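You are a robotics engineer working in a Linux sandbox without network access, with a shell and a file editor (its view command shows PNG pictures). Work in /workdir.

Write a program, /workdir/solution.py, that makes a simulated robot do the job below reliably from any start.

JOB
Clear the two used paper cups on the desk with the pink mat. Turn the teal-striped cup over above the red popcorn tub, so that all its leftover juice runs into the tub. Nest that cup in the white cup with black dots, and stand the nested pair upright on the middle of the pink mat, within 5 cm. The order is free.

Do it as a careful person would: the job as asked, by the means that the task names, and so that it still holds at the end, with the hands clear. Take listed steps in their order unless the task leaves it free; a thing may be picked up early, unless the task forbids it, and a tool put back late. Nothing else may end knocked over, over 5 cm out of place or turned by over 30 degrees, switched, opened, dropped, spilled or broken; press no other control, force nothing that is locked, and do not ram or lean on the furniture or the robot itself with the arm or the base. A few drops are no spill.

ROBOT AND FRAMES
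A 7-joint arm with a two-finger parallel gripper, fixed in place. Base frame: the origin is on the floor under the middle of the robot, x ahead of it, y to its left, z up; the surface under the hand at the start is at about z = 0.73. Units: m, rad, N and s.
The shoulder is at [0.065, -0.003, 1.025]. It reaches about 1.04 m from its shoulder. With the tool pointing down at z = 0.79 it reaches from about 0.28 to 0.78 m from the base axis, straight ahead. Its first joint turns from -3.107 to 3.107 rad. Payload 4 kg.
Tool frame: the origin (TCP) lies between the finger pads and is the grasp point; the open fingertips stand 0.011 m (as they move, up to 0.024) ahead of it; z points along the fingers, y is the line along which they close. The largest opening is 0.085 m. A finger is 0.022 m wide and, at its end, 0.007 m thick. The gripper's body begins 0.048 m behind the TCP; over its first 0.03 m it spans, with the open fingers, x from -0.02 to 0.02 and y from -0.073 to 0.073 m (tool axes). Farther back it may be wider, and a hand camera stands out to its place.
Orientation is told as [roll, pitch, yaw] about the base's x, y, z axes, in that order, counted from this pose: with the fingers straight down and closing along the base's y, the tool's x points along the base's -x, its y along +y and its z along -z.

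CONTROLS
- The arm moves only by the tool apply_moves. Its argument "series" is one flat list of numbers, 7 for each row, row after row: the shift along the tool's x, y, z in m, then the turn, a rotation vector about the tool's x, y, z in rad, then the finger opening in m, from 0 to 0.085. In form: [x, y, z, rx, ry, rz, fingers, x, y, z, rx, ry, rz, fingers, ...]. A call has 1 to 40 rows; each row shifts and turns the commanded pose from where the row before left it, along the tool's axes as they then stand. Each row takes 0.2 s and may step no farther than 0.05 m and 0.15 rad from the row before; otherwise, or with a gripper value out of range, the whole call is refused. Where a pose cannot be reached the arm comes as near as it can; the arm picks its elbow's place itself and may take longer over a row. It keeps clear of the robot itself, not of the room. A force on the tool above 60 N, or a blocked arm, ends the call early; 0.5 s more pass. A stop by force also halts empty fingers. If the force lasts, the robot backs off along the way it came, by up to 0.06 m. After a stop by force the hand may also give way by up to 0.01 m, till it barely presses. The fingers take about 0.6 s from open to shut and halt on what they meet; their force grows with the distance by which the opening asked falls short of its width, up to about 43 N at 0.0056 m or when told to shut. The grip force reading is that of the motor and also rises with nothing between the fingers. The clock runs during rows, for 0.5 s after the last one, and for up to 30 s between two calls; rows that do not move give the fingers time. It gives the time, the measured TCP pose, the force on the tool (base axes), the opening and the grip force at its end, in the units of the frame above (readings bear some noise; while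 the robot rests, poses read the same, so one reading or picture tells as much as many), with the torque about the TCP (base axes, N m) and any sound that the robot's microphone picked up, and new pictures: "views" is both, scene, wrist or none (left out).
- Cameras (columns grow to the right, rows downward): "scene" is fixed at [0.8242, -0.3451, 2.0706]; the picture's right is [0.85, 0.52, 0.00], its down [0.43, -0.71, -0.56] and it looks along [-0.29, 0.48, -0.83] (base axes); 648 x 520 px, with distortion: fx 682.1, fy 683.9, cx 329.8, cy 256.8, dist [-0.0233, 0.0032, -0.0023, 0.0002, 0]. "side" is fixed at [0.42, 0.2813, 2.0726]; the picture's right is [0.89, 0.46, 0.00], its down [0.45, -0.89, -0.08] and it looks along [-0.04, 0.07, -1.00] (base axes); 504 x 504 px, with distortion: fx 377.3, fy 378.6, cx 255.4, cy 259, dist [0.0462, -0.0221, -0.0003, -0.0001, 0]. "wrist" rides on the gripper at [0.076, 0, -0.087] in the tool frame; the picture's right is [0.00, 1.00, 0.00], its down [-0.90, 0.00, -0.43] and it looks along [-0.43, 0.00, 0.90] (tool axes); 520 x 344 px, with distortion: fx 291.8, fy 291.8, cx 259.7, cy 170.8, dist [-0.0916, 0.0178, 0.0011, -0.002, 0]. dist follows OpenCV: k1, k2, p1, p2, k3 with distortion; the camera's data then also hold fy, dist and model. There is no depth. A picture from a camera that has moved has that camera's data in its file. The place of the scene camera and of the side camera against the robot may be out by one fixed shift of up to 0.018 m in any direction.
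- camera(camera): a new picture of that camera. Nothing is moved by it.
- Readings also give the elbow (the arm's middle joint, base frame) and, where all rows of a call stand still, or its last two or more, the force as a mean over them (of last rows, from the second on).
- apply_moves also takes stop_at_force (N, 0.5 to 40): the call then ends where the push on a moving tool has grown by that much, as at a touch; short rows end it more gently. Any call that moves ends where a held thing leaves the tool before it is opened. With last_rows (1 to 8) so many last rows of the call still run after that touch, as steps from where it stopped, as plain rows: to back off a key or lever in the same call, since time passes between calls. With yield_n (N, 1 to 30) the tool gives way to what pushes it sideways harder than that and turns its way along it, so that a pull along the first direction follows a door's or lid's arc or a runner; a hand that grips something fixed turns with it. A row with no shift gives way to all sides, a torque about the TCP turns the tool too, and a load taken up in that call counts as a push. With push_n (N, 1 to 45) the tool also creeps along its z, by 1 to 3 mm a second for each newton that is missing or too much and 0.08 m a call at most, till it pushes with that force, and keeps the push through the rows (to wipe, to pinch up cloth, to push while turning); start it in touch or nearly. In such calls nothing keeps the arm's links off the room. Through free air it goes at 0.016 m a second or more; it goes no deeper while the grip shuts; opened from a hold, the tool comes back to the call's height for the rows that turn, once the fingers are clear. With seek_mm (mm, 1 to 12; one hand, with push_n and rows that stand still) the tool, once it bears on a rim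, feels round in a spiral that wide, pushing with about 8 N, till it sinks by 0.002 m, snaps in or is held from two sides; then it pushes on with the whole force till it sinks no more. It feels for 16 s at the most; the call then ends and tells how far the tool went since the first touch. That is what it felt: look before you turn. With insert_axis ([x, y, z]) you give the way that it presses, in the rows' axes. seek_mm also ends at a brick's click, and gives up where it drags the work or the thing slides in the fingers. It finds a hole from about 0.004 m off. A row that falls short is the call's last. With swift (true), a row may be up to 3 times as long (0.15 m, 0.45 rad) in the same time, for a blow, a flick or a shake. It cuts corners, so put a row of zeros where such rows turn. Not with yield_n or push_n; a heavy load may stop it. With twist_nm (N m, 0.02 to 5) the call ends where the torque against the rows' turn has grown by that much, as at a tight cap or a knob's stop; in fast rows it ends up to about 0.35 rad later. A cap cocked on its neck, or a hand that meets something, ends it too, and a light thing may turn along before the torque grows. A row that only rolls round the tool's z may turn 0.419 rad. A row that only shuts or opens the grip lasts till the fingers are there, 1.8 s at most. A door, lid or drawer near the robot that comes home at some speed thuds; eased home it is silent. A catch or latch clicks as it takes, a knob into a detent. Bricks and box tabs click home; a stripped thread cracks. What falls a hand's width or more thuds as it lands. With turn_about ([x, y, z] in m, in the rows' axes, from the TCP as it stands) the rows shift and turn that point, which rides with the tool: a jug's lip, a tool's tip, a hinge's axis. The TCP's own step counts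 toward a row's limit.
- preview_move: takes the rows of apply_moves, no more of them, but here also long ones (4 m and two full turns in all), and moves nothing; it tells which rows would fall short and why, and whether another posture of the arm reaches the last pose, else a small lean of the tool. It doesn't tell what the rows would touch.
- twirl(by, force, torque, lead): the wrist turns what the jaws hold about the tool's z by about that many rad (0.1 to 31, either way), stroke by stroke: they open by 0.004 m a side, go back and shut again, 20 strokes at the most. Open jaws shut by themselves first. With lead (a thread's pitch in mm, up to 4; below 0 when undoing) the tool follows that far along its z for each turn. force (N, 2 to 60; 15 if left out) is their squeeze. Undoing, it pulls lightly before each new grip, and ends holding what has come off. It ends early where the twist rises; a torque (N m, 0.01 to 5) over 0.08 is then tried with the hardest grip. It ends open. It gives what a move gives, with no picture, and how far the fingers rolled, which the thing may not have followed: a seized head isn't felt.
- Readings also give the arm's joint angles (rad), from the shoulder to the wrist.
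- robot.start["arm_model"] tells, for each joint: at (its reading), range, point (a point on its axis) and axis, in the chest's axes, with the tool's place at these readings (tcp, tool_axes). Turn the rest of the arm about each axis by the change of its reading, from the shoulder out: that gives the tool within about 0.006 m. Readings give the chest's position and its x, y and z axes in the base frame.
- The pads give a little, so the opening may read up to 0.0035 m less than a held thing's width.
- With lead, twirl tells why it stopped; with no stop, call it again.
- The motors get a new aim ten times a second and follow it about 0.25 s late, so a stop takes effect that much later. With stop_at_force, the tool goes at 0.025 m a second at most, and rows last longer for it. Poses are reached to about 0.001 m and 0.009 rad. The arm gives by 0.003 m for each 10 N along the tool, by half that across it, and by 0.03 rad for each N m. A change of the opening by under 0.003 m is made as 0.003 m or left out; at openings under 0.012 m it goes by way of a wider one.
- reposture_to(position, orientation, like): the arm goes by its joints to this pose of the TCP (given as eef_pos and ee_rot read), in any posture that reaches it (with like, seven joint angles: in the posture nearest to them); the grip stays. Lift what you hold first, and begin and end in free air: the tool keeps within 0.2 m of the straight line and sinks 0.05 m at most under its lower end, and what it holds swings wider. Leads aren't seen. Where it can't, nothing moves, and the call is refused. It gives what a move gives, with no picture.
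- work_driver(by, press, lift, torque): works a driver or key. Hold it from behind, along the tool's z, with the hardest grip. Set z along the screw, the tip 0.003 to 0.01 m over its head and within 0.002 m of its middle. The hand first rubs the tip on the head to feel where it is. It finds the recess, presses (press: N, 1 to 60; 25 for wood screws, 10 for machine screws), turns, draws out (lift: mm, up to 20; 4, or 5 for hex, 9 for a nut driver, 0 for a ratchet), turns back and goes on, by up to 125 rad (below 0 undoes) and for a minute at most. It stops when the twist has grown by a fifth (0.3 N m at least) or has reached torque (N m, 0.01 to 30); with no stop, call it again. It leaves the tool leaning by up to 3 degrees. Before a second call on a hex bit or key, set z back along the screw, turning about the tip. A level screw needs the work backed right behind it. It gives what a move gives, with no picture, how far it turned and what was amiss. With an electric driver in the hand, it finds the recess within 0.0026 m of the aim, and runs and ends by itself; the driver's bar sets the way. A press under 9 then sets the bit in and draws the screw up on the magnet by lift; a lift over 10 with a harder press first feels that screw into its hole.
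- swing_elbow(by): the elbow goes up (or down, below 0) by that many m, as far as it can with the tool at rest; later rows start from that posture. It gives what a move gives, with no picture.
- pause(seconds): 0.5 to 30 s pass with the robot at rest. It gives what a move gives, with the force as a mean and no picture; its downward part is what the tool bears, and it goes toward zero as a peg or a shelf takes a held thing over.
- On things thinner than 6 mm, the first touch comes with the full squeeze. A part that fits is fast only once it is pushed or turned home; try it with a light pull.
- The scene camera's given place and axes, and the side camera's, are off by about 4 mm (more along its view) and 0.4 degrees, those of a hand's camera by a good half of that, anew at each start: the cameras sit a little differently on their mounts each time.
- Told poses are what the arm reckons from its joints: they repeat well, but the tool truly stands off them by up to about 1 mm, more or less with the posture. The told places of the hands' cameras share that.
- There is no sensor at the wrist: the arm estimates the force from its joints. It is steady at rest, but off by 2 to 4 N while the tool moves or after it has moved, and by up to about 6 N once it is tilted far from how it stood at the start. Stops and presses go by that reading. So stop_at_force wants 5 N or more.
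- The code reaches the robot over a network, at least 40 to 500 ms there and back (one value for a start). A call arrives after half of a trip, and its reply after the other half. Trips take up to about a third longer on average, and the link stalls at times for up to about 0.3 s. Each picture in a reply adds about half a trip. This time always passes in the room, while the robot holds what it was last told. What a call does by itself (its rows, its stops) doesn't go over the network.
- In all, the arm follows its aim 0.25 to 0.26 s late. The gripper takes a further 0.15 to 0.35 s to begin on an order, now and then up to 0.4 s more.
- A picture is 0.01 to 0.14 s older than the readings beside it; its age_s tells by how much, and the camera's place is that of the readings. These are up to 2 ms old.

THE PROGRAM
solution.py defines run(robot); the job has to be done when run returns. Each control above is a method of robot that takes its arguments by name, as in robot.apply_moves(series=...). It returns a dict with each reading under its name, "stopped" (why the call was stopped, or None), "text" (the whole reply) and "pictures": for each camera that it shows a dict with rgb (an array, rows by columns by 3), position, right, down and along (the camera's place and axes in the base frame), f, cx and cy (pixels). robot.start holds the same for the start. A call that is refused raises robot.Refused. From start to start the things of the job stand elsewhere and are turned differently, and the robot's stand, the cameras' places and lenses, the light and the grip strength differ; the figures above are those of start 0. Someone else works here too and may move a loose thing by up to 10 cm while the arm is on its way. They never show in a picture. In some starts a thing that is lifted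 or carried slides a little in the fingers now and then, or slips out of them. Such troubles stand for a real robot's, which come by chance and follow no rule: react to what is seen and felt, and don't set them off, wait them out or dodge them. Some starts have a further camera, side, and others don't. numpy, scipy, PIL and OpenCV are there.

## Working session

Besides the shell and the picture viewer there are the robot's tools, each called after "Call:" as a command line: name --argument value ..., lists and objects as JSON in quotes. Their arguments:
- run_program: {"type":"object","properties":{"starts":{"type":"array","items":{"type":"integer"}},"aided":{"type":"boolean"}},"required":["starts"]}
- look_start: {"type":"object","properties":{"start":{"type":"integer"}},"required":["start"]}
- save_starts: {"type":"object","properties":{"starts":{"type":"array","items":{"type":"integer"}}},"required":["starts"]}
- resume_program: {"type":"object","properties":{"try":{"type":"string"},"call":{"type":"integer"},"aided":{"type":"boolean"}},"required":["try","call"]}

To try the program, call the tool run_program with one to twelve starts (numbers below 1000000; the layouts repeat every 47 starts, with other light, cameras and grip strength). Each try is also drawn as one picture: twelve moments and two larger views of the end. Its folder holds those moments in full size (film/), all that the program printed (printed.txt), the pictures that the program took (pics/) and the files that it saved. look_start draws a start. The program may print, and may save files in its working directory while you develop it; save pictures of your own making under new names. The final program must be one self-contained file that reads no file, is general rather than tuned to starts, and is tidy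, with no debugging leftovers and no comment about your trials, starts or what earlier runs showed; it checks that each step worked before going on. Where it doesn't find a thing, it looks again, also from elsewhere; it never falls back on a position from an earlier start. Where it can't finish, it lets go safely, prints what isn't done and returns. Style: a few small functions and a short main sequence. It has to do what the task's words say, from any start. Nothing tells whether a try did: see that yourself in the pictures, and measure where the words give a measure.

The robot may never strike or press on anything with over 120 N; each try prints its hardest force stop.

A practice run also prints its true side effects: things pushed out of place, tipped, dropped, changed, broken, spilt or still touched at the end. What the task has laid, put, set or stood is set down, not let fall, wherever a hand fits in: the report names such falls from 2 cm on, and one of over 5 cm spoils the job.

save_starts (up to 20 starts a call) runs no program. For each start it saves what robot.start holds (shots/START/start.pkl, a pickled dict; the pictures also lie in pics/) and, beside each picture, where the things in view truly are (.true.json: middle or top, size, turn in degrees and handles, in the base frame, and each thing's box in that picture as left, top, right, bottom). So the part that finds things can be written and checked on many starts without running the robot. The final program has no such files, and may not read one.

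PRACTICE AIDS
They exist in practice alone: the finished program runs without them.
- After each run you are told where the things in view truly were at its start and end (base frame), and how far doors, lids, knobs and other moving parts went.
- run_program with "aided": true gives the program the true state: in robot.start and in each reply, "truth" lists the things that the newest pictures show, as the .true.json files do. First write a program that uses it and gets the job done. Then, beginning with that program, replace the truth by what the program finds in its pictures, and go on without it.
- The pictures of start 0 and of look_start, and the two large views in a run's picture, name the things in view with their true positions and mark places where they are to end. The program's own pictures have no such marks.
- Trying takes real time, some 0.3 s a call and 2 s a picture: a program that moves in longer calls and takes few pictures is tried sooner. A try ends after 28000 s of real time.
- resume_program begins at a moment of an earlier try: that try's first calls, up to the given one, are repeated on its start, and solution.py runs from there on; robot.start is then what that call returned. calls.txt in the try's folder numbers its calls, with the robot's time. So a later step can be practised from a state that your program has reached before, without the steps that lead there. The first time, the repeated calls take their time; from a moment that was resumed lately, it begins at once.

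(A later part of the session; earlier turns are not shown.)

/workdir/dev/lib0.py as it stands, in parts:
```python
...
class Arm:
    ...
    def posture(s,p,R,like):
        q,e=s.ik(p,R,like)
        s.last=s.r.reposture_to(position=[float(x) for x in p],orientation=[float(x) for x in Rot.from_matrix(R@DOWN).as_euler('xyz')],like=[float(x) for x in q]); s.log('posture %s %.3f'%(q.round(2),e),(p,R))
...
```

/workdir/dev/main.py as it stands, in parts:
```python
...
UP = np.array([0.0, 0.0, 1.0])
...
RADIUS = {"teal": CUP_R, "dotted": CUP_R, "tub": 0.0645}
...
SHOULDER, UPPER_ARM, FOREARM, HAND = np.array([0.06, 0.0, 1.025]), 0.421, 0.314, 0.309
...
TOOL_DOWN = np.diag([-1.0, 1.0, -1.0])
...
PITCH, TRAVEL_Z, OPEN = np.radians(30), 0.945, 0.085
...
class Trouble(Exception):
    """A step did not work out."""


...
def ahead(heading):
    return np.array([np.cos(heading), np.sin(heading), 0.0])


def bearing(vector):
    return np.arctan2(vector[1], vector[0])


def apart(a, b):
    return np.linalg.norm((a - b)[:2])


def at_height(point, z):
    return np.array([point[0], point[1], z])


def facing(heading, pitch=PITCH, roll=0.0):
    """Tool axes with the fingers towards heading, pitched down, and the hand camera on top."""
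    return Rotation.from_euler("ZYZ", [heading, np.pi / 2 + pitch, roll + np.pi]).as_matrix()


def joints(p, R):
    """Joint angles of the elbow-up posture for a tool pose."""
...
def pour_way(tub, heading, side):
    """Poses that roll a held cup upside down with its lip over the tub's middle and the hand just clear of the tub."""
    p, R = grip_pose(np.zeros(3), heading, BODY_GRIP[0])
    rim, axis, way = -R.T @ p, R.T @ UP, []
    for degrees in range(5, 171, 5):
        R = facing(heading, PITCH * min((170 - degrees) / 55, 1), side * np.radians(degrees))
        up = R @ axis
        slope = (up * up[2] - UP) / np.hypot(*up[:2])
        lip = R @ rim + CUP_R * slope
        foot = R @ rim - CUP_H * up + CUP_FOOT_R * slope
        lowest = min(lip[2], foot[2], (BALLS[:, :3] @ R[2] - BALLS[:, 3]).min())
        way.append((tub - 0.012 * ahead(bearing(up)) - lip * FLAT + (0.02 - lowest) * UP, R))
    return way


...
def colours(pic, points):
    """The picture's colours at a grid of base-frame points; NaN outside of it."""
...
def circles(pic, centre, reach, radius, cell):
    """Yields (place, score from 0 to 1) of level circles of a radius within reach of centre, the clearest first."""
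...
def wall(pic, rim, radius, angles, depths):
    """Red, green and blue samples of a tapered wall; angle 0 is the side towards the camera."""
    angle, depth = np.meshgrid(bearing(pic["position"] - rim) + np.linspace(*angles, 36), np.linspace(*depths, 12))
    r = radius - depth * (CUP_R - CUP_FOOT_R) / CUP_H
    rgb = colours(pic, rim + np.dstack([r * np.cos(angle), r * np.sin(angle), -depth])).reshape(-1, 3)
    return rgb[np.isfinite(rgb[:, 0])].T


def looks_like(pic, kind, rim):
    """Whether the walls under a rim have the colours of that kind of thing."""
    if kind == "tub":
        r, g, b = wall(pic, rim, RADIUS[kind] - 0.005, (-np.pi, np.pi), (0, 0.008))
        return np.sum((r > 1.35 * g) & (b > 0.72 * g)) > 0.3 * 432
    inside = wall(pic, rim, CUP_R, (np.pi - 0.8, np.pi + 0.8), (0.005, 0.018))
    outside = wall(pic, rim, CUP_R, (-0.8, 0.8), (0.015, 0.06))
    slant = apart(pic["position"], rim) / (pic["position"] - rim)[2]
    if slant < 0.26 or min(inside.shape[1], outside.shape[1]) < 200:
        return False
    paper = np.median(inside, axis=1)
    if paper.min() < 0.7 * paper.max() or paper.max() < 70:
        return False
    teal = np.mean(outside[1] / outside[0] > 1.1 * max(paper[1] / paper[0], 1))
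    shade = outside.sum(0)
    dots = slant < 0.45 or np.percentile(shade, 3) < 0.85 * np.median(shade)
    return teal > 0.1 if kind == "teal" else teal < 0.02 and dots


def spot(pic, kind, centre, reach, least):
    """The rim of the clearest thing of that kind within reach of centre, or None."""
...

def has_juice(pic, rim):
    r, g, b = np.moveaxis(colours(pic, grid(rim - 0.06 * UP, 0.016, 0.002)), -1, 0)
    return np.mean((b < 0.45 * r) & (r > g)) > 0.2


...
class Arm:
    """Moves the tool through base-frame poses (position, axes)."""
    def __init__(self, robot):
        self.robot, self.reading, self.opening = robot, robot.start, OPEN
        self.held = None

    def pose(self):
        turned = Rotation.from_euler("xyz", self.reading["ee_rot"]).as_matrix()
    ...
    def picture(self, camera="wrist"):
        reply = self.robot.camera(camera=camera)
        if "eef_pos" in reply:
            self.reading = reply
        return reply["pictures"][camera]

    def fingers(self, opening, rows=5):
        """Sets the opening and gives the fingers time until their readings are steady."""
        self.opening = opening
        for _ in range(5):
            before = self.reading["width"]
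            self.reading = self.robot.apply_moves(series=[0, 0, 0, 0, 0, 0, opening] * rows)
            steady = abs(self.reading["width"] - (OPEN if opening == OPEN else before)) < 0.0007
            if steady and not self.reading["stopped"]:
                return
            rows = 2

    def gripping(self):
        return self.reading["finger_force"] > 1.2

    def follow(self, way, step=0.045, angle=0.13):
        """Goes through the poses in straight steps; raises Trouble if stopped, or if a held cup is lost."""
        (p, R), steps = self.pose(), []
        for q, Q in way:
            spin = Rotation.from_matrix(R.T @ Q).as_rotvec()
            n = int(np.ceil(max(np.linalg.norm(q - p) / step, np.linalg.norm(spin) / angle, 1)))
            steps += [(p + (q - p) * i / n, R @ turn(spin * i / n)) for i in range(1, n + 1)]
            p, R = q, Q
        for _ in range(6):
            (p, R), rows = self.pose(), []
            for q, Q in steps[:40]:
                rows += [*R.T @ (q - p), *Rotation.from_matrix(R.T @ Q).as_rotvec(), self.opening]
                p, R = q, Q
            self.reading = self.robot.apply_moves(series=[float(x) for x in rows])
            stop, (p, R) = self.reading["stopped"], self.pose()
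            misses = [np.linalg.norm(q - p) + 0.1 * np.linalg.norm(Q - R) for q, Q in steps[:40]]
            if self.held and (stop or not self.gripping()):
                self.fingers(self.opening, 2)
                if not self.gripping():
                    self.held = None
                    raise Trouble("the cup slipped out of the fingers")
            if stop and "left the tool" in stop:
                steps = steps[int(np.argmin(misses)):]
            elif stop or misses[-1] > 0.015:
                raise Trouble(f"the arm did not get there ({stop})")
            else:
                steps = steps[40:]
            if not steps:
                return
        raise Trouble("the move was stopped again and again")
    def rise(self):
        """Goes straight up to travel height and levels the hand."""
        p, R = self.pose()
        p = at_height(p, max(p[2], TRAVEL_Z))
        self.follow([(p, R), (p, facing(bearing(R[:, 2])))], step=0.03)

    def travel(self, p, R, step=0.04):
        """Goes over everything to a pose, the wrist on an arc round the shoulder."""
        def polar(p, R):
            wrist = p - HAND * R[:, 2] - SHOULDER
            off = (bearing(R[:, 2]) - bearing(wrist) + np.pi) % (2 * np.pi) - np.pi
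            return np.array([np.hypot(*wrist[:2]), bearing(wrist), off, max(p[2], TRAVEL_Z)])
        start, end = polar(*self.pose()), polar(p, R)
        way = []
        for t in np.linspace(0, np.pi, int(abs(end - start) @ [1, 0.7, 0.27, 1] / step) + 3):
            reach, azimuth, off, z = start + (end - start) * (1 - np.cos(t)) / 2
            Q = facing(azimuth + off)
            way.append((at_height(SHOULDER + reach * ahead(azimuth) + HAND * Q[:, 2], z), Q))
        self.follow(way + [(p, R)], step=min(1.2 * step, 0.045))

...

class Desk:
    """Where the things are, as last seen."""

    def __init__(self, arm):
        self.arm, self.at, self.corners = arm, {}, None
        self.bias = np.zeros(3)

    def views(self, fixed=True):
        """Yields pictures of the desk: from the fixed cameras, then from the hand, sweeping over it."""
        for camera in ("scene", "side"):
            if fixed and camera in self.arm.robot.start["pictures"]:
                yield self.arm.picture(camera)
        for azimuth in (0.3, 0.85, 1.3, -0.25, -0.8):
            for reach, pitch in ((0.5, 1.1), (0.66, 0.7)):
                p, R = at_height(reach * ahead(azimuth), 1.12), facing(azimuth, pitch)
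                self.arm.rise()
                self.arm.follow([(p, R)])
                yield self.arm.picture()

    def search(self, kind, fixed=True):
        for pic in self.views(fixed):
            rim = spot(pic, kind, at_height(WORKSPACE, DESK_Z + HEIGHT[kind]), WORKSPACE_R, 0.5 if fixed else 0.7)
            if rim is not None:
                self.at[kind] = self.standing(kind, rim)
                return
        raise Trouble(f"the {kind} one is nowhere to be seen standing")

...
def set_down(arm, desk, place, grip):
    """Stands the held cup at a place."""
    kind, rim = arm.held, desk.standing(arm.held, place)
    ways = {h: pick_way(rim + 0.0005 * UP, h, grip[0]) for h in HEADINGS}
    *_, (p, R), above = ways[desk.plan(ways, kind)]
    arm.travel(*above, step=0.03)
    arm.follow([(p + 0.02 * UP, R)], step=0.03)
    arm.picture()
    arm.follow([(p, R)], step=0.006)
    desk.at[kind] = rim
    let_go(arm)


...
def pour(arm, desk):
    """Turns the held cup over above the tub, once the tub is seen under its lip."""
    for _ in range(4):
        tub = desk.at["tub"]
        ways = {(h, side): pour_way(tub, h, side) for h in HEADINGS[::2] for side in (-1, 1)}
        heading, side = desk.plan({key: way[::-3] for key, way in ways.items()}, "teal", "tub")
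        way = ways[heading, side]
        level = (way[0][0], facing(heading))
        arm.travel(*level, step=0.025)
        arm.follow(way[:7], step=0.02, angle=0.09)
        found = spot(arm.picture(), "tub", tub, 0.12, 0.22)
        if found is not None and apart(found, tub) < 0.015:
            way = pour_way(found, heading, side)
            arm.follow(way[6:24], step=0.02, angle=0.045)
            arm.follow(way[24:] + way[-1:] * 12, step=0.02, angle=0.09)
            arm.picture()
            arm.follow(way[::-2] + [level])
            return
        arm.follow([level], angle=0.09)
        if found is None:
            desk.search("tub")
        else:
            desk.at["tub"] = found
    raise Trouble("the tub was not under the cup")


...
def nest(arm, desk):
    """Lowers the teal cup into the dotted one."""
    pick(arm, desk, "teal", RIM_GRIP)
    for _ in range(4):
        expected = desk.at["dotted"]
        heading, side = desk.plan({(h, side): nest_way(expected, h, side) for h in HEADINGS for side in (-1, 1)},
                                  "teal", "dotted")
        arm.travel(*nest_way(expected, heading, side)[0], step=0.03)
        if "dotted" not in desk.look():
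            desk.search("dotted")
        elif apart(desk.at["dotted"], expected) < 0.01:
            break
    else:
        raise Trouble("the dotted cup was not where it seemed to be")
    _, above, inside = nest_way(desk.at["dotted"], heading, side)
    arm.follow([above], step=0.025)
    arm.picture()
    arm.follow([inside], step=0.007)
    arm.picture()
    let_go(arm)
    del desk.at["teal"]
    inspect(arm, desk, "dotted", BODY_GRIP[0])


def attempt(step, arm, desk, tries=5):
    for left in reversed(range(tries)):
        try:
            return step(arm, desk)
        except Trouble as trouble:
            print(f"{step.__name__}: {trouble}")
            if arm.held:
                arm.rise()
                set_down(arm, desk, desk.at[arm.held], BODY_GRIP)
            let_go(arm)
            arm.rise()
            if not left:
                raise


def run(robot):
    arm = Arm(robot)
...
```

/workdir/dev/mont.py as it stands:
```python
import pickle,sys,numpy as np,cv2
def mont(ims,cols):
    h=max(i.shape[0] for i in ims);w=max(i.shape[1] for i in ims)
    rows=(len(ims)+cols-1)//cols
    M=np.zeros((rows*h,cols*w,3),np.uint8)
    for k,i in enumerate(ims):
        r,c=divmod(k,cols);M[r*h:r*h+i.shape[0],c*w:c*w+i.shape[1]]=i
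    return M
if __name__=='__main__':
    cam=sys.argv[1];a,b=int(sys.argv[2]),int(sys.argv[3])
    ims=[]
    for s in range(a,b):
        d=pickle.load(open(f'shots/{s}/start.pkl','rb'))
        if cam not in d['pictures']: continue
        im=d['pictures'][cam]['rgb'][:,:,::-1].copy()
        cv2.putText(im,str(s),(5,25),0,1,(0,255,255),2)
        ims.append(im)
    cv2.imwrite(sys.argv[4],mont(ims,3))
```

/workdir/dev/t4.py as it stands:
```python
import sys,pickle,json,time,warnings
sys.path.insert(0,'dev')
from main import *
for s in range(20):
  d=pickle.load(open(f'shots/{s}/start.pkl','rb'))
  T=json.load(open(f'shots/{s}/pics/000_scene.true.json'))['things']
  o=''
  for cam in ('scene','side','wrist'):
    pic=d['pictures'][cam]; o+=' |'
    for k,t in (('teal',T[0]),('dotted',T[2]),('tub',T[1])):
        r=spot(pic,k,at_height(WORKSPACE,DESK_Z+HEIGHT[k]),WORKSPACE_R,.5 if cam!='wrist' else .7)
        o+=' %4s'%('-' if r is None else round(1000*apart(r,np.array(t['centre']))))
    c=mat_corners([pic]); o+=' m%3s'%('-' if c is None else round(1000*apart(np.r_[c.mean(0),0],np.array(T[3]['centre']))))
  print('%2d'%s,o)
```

```bash
cd /workdir; ls runs runs/007*
```

```text
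runs:
002_start0
003_start0
004_start0
005_start0
006_start0
007_start0
007_start4

runs/007_start0:
calls.txt
film
film.png
pics
printed.txt
rec.pkl
solution.py
trace.txt

runs/007_start4:
calls.txt
film
film.png
pics
printed.txt
rec.pkl
solution.py
trace.txt
```

```bash
cd /workdir; sed -n 33,62p runs/007_start0/trace.txt | cut -c1-200 | sed 's/empty_teal\///; s/, /,/g'; echo; grep -n "pour/follow" runs/007_start4/trace.txt | head -4 | cut -c1-220 | sed 's/, /,/g'; grep -c "##" runs/007*/trace.txt
```

```text
33 pick/look/picture wrist T:t[0.553,0.295,0.765]/0 p[0.544,0.071,0.785]/0 t[0.213,0.666,0.768]/0
34 pick/follow 7 t52.1 [0.555,0.299,0.782] w85.1 f0.0 Fz4 q[0.8,1.0,-0.2,2.0,-1.1,-1.2,0.3] el[0.32,0.25,1.24]
35 pick/picture wrist T:t[0.553,0.295,0.765]/0 p[0.544,0.071,0.785]/0 t[0.213,0.666,0.768]/0
36 pick/fingers 5 t54.6 [0.555,0.3,0.784] w65.6 f9.2 Fz6 q[0.8,1.0,-0.2,2.0,-1.1,-1.2,0.3] el[0.32,0.25,1.24]
37 pick/fingers 2 t55.6 [0.555,0.3,0.784] w65.6 f8.6 Fz6 q[0.8,1.0,-0.2,2.0,-1.1,-1.2,0.3] el[0.32,0.25,1.24]
38 pick/follow 3 t56.9 [0.555,0.299,0.795] w65.6 f9.1 Fz1 q[0.8,1.0,-0.2,2.0,-1.1,-1.2,0.3] el[0.32,0.25,1.25]
39 pick/picture wrist T:t[0.556,0.299,0.776]/1 p[0.544,0.071,0.785]/0 t[0.213,0.666,0.768]/0
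40 pour/travel/follow 40 t65.9 [0.707,0.276,0.946] w65.6 f8.4 Fz3 q[-0.0,0.7,-0.5,1.9,-0.2,-0.4,0.5] el[0.34,-0.01,1.34]
41 pour/travel/follow 40 t74.5 [0.588,0.054,0.929] w65.6 f8.8 Fz3 q[-1.1,1.4,-1.5,1.7,0.5,0.8,1.1] el[0.24,-0.37,1.1]
42 pour/travel/follow 1 t75.4 [0.587,0.054,0.913] w65.6 f9.5 Fz2 q[-1.1,1.4,-1.5,1.7,0.5,0.8,1.1] el[0.24,-0.37,1.1]
43 pour/follow 7 t77.4 [0.592,0.06,0.919] w65.6 f9.4 Fz3 q[-1.1,1.5,-1.6,1.7,0.7,0.8,1.6] el[0.25,-0.37,1.06]
44 pour/picture wrist T:t[0.601,0.06,0.902]/29 p[0.544,0.071,0.785]/0 t[0.213,0.666,0.768]/0
45 pour/follow 7 t79.7 [0.588,0.053,0.914] w65.6 f9.2 Fz0 q[-1.1,1.4,-1.5,1.7,0.5,0.8,1.2] el[0.24,-0.37,1.1]
46 pour/search/views/picture scene T:t[0.588,0.054,0.895]/1 p[0.544,0.071,0.785]/0 t[0.213,0.666,0.768]/0
47 pour/search/views/picture side T:t[0.588,0.054,0.895]/1 p[0.544,0.071,0.785]/0 t[0.213,0.666,0.768]/0
48 pour/search/views/rise/follow 3 t82.3 [0.588,0.054,0.945] w65.6 f8.8 Fz2 q[-1.1,1.4,-1.5,1.7,0.5,0.8,1.1] el[0.24,-0.37,1.12]
49 pour/search/views/follow 9 t84.8 [0.478,0.148,1.119] w65.6 f8.6 Fz2 q[-1.0,0.1,-1.4,1.7,0.1,0.9,-0.1] el[0.06,-0.02,1.45]
50 pour/search/views/picture wrist T:t[0.469,0.146,1.103]/33 p[0.544,0.071,0.785]/0 t[0.213,0.666,0.768]/0
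51 pour/search/views/rise/follow 6 t88.2 [0.478,0.147,1.12] w65.6 f8.6 Fz2 q[0.2,-0.2,-0.2,2.3,-1.0,-0.0,0.9] el[-0.03,-0.02,1.43]
52 pour/search/views/follow 4 t92.4 [0.63,0.195,1.12] w65.6 f9.3 Fz1 q[-2.1,-0.3,-2.1,1.8,-0.8,0.4,0.7] el[0.11,0.12,1.43]
53 pour/search/views/picture wrist T:t[0.628,0.195,1.102]/10 p[0.544,0.071,0.785]/0 t[0.213,0.666,0.768]/0
54 pour/search/views/rise/follow 3 t95.8 [0.63,0.196,1.12] w65.6 f9.0 Fz4 q[-1.8,-0.6,-1.5,1.9,-1.7,0.8,1.4] el[0.1,0.25,1.36]
55 pour/search/views/follow 8 t98.8 [0.33,0.376,1.12] w65.6 f8.8 Fz1 q[-1.4,-1.0,-0.8,1.7,-1.3,1.9,1.0] el[-0.02,0.36,1.23]
56 pour/search/views/picture wrist T:t[0.324,0.369,1.103]/33 p[0.544,0.071,0.785]/0 t[0.213,0.666,0.768]/0
57 pour/search/views/rise/follow 6 t101.7 [0.33,0.376,1.12] w65.6 f8.5 Fz3 q[-1.4,-1.3,-0.5,2.3,-1.8,2.0,1.2] el[-0.0,0.4,1.12]
58 pour/search/views/follow 4 t103.2 [0.436,0.496,1.12] w65.6 f8.4 Fz2 q[-1.5,-1.3,-0.9,1.7,-1.9,1.7,0.9] el[0.03,0.4,1.15]
59 pour/search/views/picture wrist T:t[0.434,0.495,1.102]/10 p[0.544,0.071,0.785]/0 t[0.213,0.666,0.768]/0
60 pour/search/views/rise/follow 3 t105.1 [0.436,0.495,1.121] w65.6 f9.3 Fz1 q[-1.5,-1.3,-0.9,1.9,-2.0,1.6,1.0] el[0.01,0.41,1.12]
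61 pour/search/views/follow 7 t106.6 [0.316,0.49,1.12] w65.6 f9.0 Fz1 q[-1.4,-1.4,-0.6,1.8,-1.9,2.0,1.0] el[-0.0,0.41,1.11] ##out of reach,approached as far as the arm can: row 3
62 rise/follow 3 t107.8 [0.317,0.49,1.121] w65.6 f9.2 Fz2 q[-1.4,-1.5,-0.6,2.1,-2.1,2.0,0.9] el[-0.0,0.42,1.06]

46:46 empty_teal/pour/follow 7 t77.3 [0.653,-0.058,0.918] w68.4 f5.3 Fz-2 q[-1.2,1.4,-1.5,1.5,0.5,0.8,1.7] el[0.22,-0.39,1.08]
48:48 empty_teal/pour/follow 36 t85.2 [0.626,-0.027,0.909] w68.4 f5.3 Fz-2 q[-1.2,1.7,-1.8,1.6,1.0,0.9,2.9] el[0.21,-0.39,0.98]
49:49 empty_teal/pour/follow 32 t92.2 [0.606,-0.023,0.937] w68.4 f4.9 Fz-4 q[-1.0,2.2,-2.5,1.8,1.5,1.4,3.1] el[0.24,-0.29,0.78]
72:72 empty_teal/pour/follow 7 t130.7 [0.654,-0.058,0.918] w67.9 f5.5 Fz-2 q[-1.1,1.7,-1.9,1.5,1.0,1.1,1.4] el[0.23,-0.38,0.98]
runs/007_start0/trace.txt:4
runs/007_start4/trace.txt:1
```

```bash
cd /workdir; cat > dev/rec.py <<'E'
import sys,pickle,json,glob,os
sys.path.insert(0,'/workdir/dev')
from main import *
def load(run):
    """yields (n, where, camera, pic, last reading, truth, belief)"""
    rec=pickle.load(open(run+'/rec.pkl','rb'))
    files=sorted(f for f in glob.glob(run+'/pics/*.json') if 'true' not in f and not os.path.basename(f).startswith('000'))
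    last=None;i=0
    for n,name,where,r,at,cams in rec:
        if 'eef_pos' in r: last=r
        for c in cams:
            while not files[i].endswith('_'+c+'.json'): i+=1
            f=files[i];i+=1
            pic={k:(np.array(v) if isinstance(v,list) else v) for k,v in json.load(open(f)).items()}
            pic['rgb']=cv2.imread(f[:-5]+'.png')[:,:,::-1].copy(); pic['file']=f[:-5]+'.png'
            yield n,where,c,pic,last,r.get('truth'),at
def pose(l): return np.array(l['eef_pos']),Rotation.from_euler('xyz',l['ee_rot']).as_matrix()@TOOL_DOWN
E
cat > dev/t5.py <<'E'
from rec import *
from mont import mont
import itertools
ims=[]
for run in ('runs/007_start0','runs/007_start4'):
  k=0
  for n,w,c,pic,l,T,at in load(run):
    if w.endswith('pour/picture') and k<2:
        k+=1
        tub=at_height(np.array([t for t in T if 'tub' in t['name']][0]['centre']),.84)
        print(run,n,[(np.round(1000*(p-tub)[:2]).tolist(),round(float(s),2),looks_like(pic,'tub',p)) for p,s in itertools.islice(circles(pic,tub,.12,RADIUS['tub'],.003),3)])
        ims.append(pic['rgb'][:,:,::-1])
cv2.imwrite('dev/m.png',cv2.resize(mont(ims,2),None,fx=.8,fy=.8))
def skew(pic,p,R):
    y,z=np.meshgrid(np.linspace(-.07,.07,281),np.linspace(-.025,.01,36))
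    shade=np.log(colours(pic,p+np.dstack([0*y,y,z])@R.T).sum(2))
    edge=np.nan_to_num(np.gradient(shade,axis=1))
    match=-sum(np.convolve(r,r) for r in edge)[280-32:280+33]
    return (match.argmax()-32)*.00025
for run in ('runs/007_start0','runs/007_start4'):
  o=[];e=[]
  for n,w,c,pic,l,T,at in load(run):
    if c=='wrist' and l and n<60:
        p,R=pose(l); o.append(round(1000*skew(pic,p,R),1))
        if w.endswith('pick/look/picture'):
            k='dotted' if 'dotted' in w else 'teal'
            f=spot(pic,k,at[k],.13,.6)
            if f is not None:
                t=min((np.array(t['centre']) for t in T),key=lambda t:apart(t,f)); e.append((round(1000*(f-t)@R[:,1],1),round(1000*(f-t)@ahead(bearing(R[:,2])),1)))
  print(run,np.array(o),np.array(e).tolist())
o=[]
for s in range(20):
    d=pickle.load(open(f'shots/{s}/start.pkl','rb')); o.append(round(1000*skew(d['pictures']['wrist'],*pose(d)),1))
print(np.array(o))
E
python3 dev/t5.py
```

```text
runs/007_start0 44 [([99.0, 36.0], 0.63, np.False_), ([-42.0, 39.0], 0.19, np.False_), ([6.0, 117.0], 0.1, np.False_)]
runs/007_start0 86 [([87.0, 30.0], 0.64, np.False_), ([-3.0, 0.0], 0.16, np.True_), ([-24.0, 117.0], 0.13, np.False_)]
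runs/007_start4 47 [([108.0, 3.0], 0.59, np.False_), ([-6.0, -3.0], 0.23, np.True_), ([51.0, 108.0], 0.17, np.False_)]
runs/007_start4 73 [([108.0, 3.0], 0.53, np.False_), ([-6.0, -3.0], 0.25, np.True_), ([51.0, 108.0], 0.16, np.False_)]
runs/007_start0 [-3.8 -3.5 -3.5 -3.8 -3.3 -3.5 -4.  -4.   0.2 -3.8 -4.  -3.8 -4.2 -3.8
 -3.8] [[-3.8, -0.3], [-4.6, -1.4]]
runs/007_start4 [-3.  -3.  -2.8 -3.  -2.8 -2.8 -3.3 -3.5 -3.  -2.8 -0.5 -3.3 -3.8 -3. ] [[-3.6, -3.4], [-2.7, -2.2], [-3.3, -3.8]]
[-3.3 -0.2 -1.8  0.  -3.5  2.5 -0.5  1.5  0.2  1.5 -0.2 -1.  -0.2  1.5
 -1.2  2.  -1.   2.  -0.5  1.2]
```

View /workdir/dev/m.png

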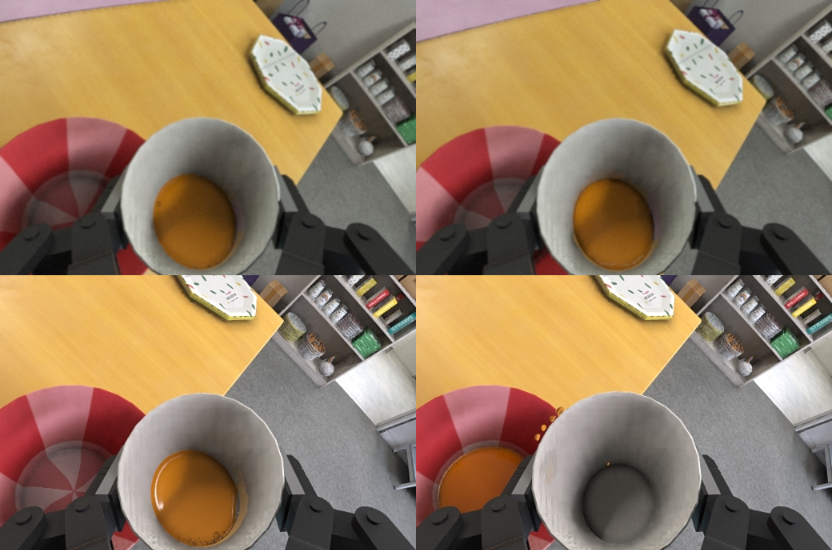

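```bash
cd /workdir; python3 - <<'E'
import re
s=open('dev/main.py').read()
def rep(a,b):
    global s
    assert s.count(a)==1,(s.count(a),a)
    s=s.replace(a,b)
def between(a,b,new):
    global s
    i=s.index(a);j=s.index(b,i); s=s[:i]+new+s[j:]
rep('''    """A step did not work out."""
''','''    """A step did not work out; missing names a thing that has to be searched for anew."""

    def __init__(self, message, missing=None):
        super().__init__(message)
        self.missing = missing
''')
rep('''range(5, 171, 5):
        R = facing(heading, PITCH * min((170 - degrees) / 55, 1), side * np.radians(degrees))''',
'''range(5, 166, 5):
        R = facing(heading, np.interp(degrees, (110, 165), (PITCH, -PITCH / 2)), side * np.radians(degrees))''')
rep('''def looks_like(''','''def is_red(r, g, b):
    return (r > 1.33 * np.maximum(g, b)) & (b > 0.8 * g)


def reds_only(pic):
    """The picture with all that is red in one flat colour, and the rest black."""
    red = is_red(*np.moveaxis(cv2.GaussianBlur(pic["rgb"] + 8.0, (0, 0), 1), -1, 0))
    return {**pic, "rgb": red[..., None] * np.array([255, 0, 0])}


def looks_like(''')
rep('''        r, g, b = wall(pic, rim, RADIUS[kind] - 0.005, (-np.pi, np.pi), (0, 0.008))
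        return np.sum((r > 1.35 * g) & (b > 0.72 * g)) > 0.3 * 432
''','''        red = is_red(*wall(pic, rim, RADIUS[kind] - 0.005, (-np.pi, np.pi), (0, 0.008)))
        return red.size > 100 and red.mean() > 0.25
''')
rep('''def has_juice(''','''def finger_offset(pic, p, R):
    """How far to the side the hand camera shows the fingers' plane of symmetry."""
    y, z = np.meshgrid(np.linspace(-0.07, 0.07, 281), np.linspace(-0.025, 0.01, 36))
    shade = np.log(colours(pic, p + np.dstack([0 * y, y, z]) @ R.T).sum(2))
    mirrored = -sum(np.convolve(row, row) for row in np.nan_to_num(np.gradient(shade, axis=1)))
    return 0.00025 * (mirrored[280 - 32:280 + 33].argmax() - 32)


def has_juice(''')
rep('''        self.held = None

''','''        self.held, self.offsets = None, []

''')
between('''        reply = self.robot.camera(camera=camera)''','''    def fingers(''','''        pic = self.robot.camera(camera=camera)["pictures"][camera]
        if camera != "wrist":
            return pic
        self.offsets.append(finger_offset(pic, *self.pose()))
        return {**pic, "position": pic["position"] - np.median(self.offsets) * np.asarray(pic["right"])}

''')
between('''    def travel(self''','''class Desk''','''    def swing(self, p, R):
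        """Goes by the joints to a pose in the elbow-up posture. Returns whether the arm found a way."""
        try:
            self.reading = self.robot.reposture_to(
                position=p.tolist(), like=joints(p, R).tolist(),
                orientation=Rotation.from_matrix(R @ TOOL_DOWN).as_euler("xyz").tolist())
        except self.robot.Refused:
            return False
        self.check_grip()
        return not self.reading["stopped"]

    def travel(self, p, R):
        """Goes over everything to a pose, the wrist on an arc round the shoulder, in hops that keep the hand level."""
        def polar(p, R):
            wrist = p - HAND * R[:, 2] - SHOULDER
            off = (bearing(R[:, 2]) - bearing(wrist) + np.pi) % (2 * np.pi) - np.pi
            return np.array([np.hypot(*wrist[:2]), bearing(wrist), off, max(p[2], TRAVEL_Z)])
        self.rise()
        way = []
        for reach, azimuth, off, z in np.linspace(polar(*self.pose()), polar(p, R), 40):
            Q = facing(azimuth + off)
            way.append((at_height(SHOULDER + reach * ahead(azimuth) + HAND * Q[:, 2], z), Q))
        for pose, following in zip(way, way[1:] + [None]):
            if following is None or np.abs(joints(*following) - self.reading["joint angles"]).max() > 0.7:
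                if not self.swing(*pose):
                    self.follow([pose], step=0.025)
        self.follow([(p, R)], step=0.025)

    def take_posture(self, azimuth):
        """Brings the arm from any posture to the elbow-up one, high over the desk."""
        for offset, z in ((0, 1.1), (0, 1.2), (0.4, 1.15), (-0.4, 1.15)):
            if self.swing(at_height(0.7 * ahead(azimuth + offset), z), facing(azimuth + offset)):
                return
        raise Trouble("the arm finds no way to its working posture")


''')
rep('''            if self.held and (stop or not self.gripping()):
                self.fingers(self.opening, 2)
                if not self.gripping():
                    self.held = None
                    raise Trouble("the cup slipped out of the fingers")
''','''            self.check_grip()
''')
rep('''    def follow(self''','''    def check_grip(self):
        if self.held and (self.reading["stopped"] or not self.gripping()):
            self.fingers(self.opening, 2)
            if not self.gripping():
                self.held = None
                raise Trouble("the cup slipped out of the fingers")

    def follow(self''')
rep('''        p = at_height(p, max(p[2], TRAVEL_Z))
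        self.follow([(p, R), (p, facing(bearing(R[:, 2])))], step=0.03)
''','''        high, level = at_height(p, max(p[2], TRAVEL_Z)), facing(bearing(R[:, 2]))
        if high[2] > p[2] + 0.005 or self.held and not np.allclose(R, level, atol=0.05):
            self.follow([(high, R), (high, level if self.held else R)], step=0.03)
''')
rep('''                p, R = at_height(reach * ahead(azimuth), 1.12), facing(azimuth, pitch)
                self.arm.rise()
                self.arm.follow([(p, R)])
                yield self.arm.picture()
''','''                self.arm.rise()
                if self.arm.swing(at_height(reach * ahead(azimuth), 1.12), facing(azimuth, pitch)):
                    yield self.arm.picture()
''')
s=s.replace('arm.travel(*above, step=0.03)','arm.travel(*above)').replace('arm.travel(*level, step=0.025)','arm.travel(*level)').replace('[0], step=0.03)\n        if "dotted"','[0])\n        if "dotted"')
rep('''        arm.follow(way[:7], step=0.02, angle=0.09)
        found = spot(arm.picture(), "tub", tub, 0.12, 0.22)''','''        arm.follow(way[:8], step=0.02, angle=0.09)
        found = spot(reds_only(arm.picture()), "tub", tub, 0.12, 0.17)''')
rep('''            arm.follow(way[6:24], step=0.02, angle=0.045)
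            arm.follow(way[24:] + way[-1:] * 12, step=0.02, angle=0.09)
''','''            arm.follow(way[7:22], step=0.02, angle=0.045)
            arm.picture()
            arm.follow(way[22:] + way[-1:] * 12, step=0.02, angle=0.09)
''')
rep('''        if found is None:
            desk.search("tub")
        else:
            desk.at["tub"] = found
    raise Trouble("the tub was not under the cup")''','''        if found is None:
            break
        desk.at["tub"] = found
    raise Trouble("the tub was not under the cup", missing="tub")''')
rep('''            desk.search("dotted")
        elif apart(desk.at["dotted"], expected) < 0.01:
            break
    else:
        raise Trouble("the dotted cup was not where it seemed to be")''','''            raise Trouble("the dotted cup is not where it was", missing="dotted")
        if apart(desk.at["dotted"], expected) < 0.01:
            break
    else:
        raise Trouble("the dotted cup does not stand still")''')
rep('''            if not left:
                raise
''','''            if not left:
                raise
            if trouble.missing:
                desk.search(trouble.missing)
''')
open('dev/main.py','w').write(s)
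E
cat > dev/t6.py <<'E'
from rec import *
import itertools,lib0
for run in ('runs/007_start0','runs/007_start4'):
  for n,w,c,pic,l,T,at in load(run):
    if w.endswith('pour/picture'):
        tub=at_height(np.array([t for t in T if 'tub' in t['name']][0]['centre']),.84); q=reds_only(pic)
        print(n,[(np.round(1000*(p-tub)[:2]).tolist(),round(float(s),2),bool(looks_like(q,'tub',p))) for p,s in itertools.islice(circles(q,tub,.12,RADIUS['tub'],.003),2)],spot(q,'tub',tub,.12,.17))
class R: start=pickle.load(open('shots/0/start.pkl','rb'))
a=lib0.Arm(R); rng=np.random.default_rng(0); out=[]
for _ in range(60):
    e=[np.array([rng.uniform(.3,.62),rng.uniform(-.5,1.1),rng.uniform(-1.7,1.7),TRAVEL_Z]) for _ in range(2)]
    Q=[]
    for reach,az,off,z in np.linspace(*e,40):
        F=facing(az+off); Q.append(joints(at_height(SHOULDER+reach*ahead(az)+HAND*F[:,2],z),F))
    cur=Q[0];tilt=0;sink=0;n=0
    for q,f in zip(Q,Q[1:]+[None]):
        if f is None or abs(f-cur).max()>.7:
            p,F,_,_=a.fk((cur+q)/2); tilt=max(tilt,np.degrees(np.arccos(min(1,(F@facing(0).T@UP)[2])))); sink=max(sink,TRAVEL_Z-p[2]); cur=q;n+=1
    out.append((tilt,sink,n))
print(np.max(out,0),np.mean(out,0))
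E
python3 dev/t6.py; python3 dev/t4.py | awk '{print $1,$5,$11}' | tr '\n' ';'
```

```text
44 [([0.0, 3.0], 0.22, True), ([90.0, 15.0], 0.09, False)] [0.5433 0.0691 0.84  ]
86 [([0.0, 3.0], 0.23, True), ([87.0, 30.0], 0.04, False)] [0.5426 0.0698 0.84  ]
47 [([0.0, 0.0], 0.23, True), ([93.0, -12.0], 0.11, False)] [ 0.6029 -0.0342  0.84  ]
73 [([0.0, 0.0], 0.22, True), ([90.0, -9.0], 0.1, False)] [ 0.6022 -0.0335  0.84  ]
99 [([3.0, -3.0], 0.22, True), ([93.0, -12.0], 0.09, False)] [ 0.6031 -0.0337  0.84  ]
125 [([-3.0, 0.0], 0.22, True), ([90.0, -9.0], 0.1, False)] [ 0.602  -0.0342  0.84  ]
151 [([0.0, 0.0], 0.22, True), ([90.0, -9.0], 0.1, False)] [ 0.6022 -0.0335  0.84  ]
[4.85424536 0.01650467 8.        ] [2.19876096e+00 1.79094967e-03 3.53333333e+00]
0 13 6;1 12 10;2 26 7;3 13 12;4 12 11;5 13 3;6 23 8;7 18 8;8 17 13;9 21 6;10 5 5;11 12 4;12 4 9;13 25 17;14 14 6;15 9 8;16 12 12;17 23 13;18 20 18;19 33 8;
```

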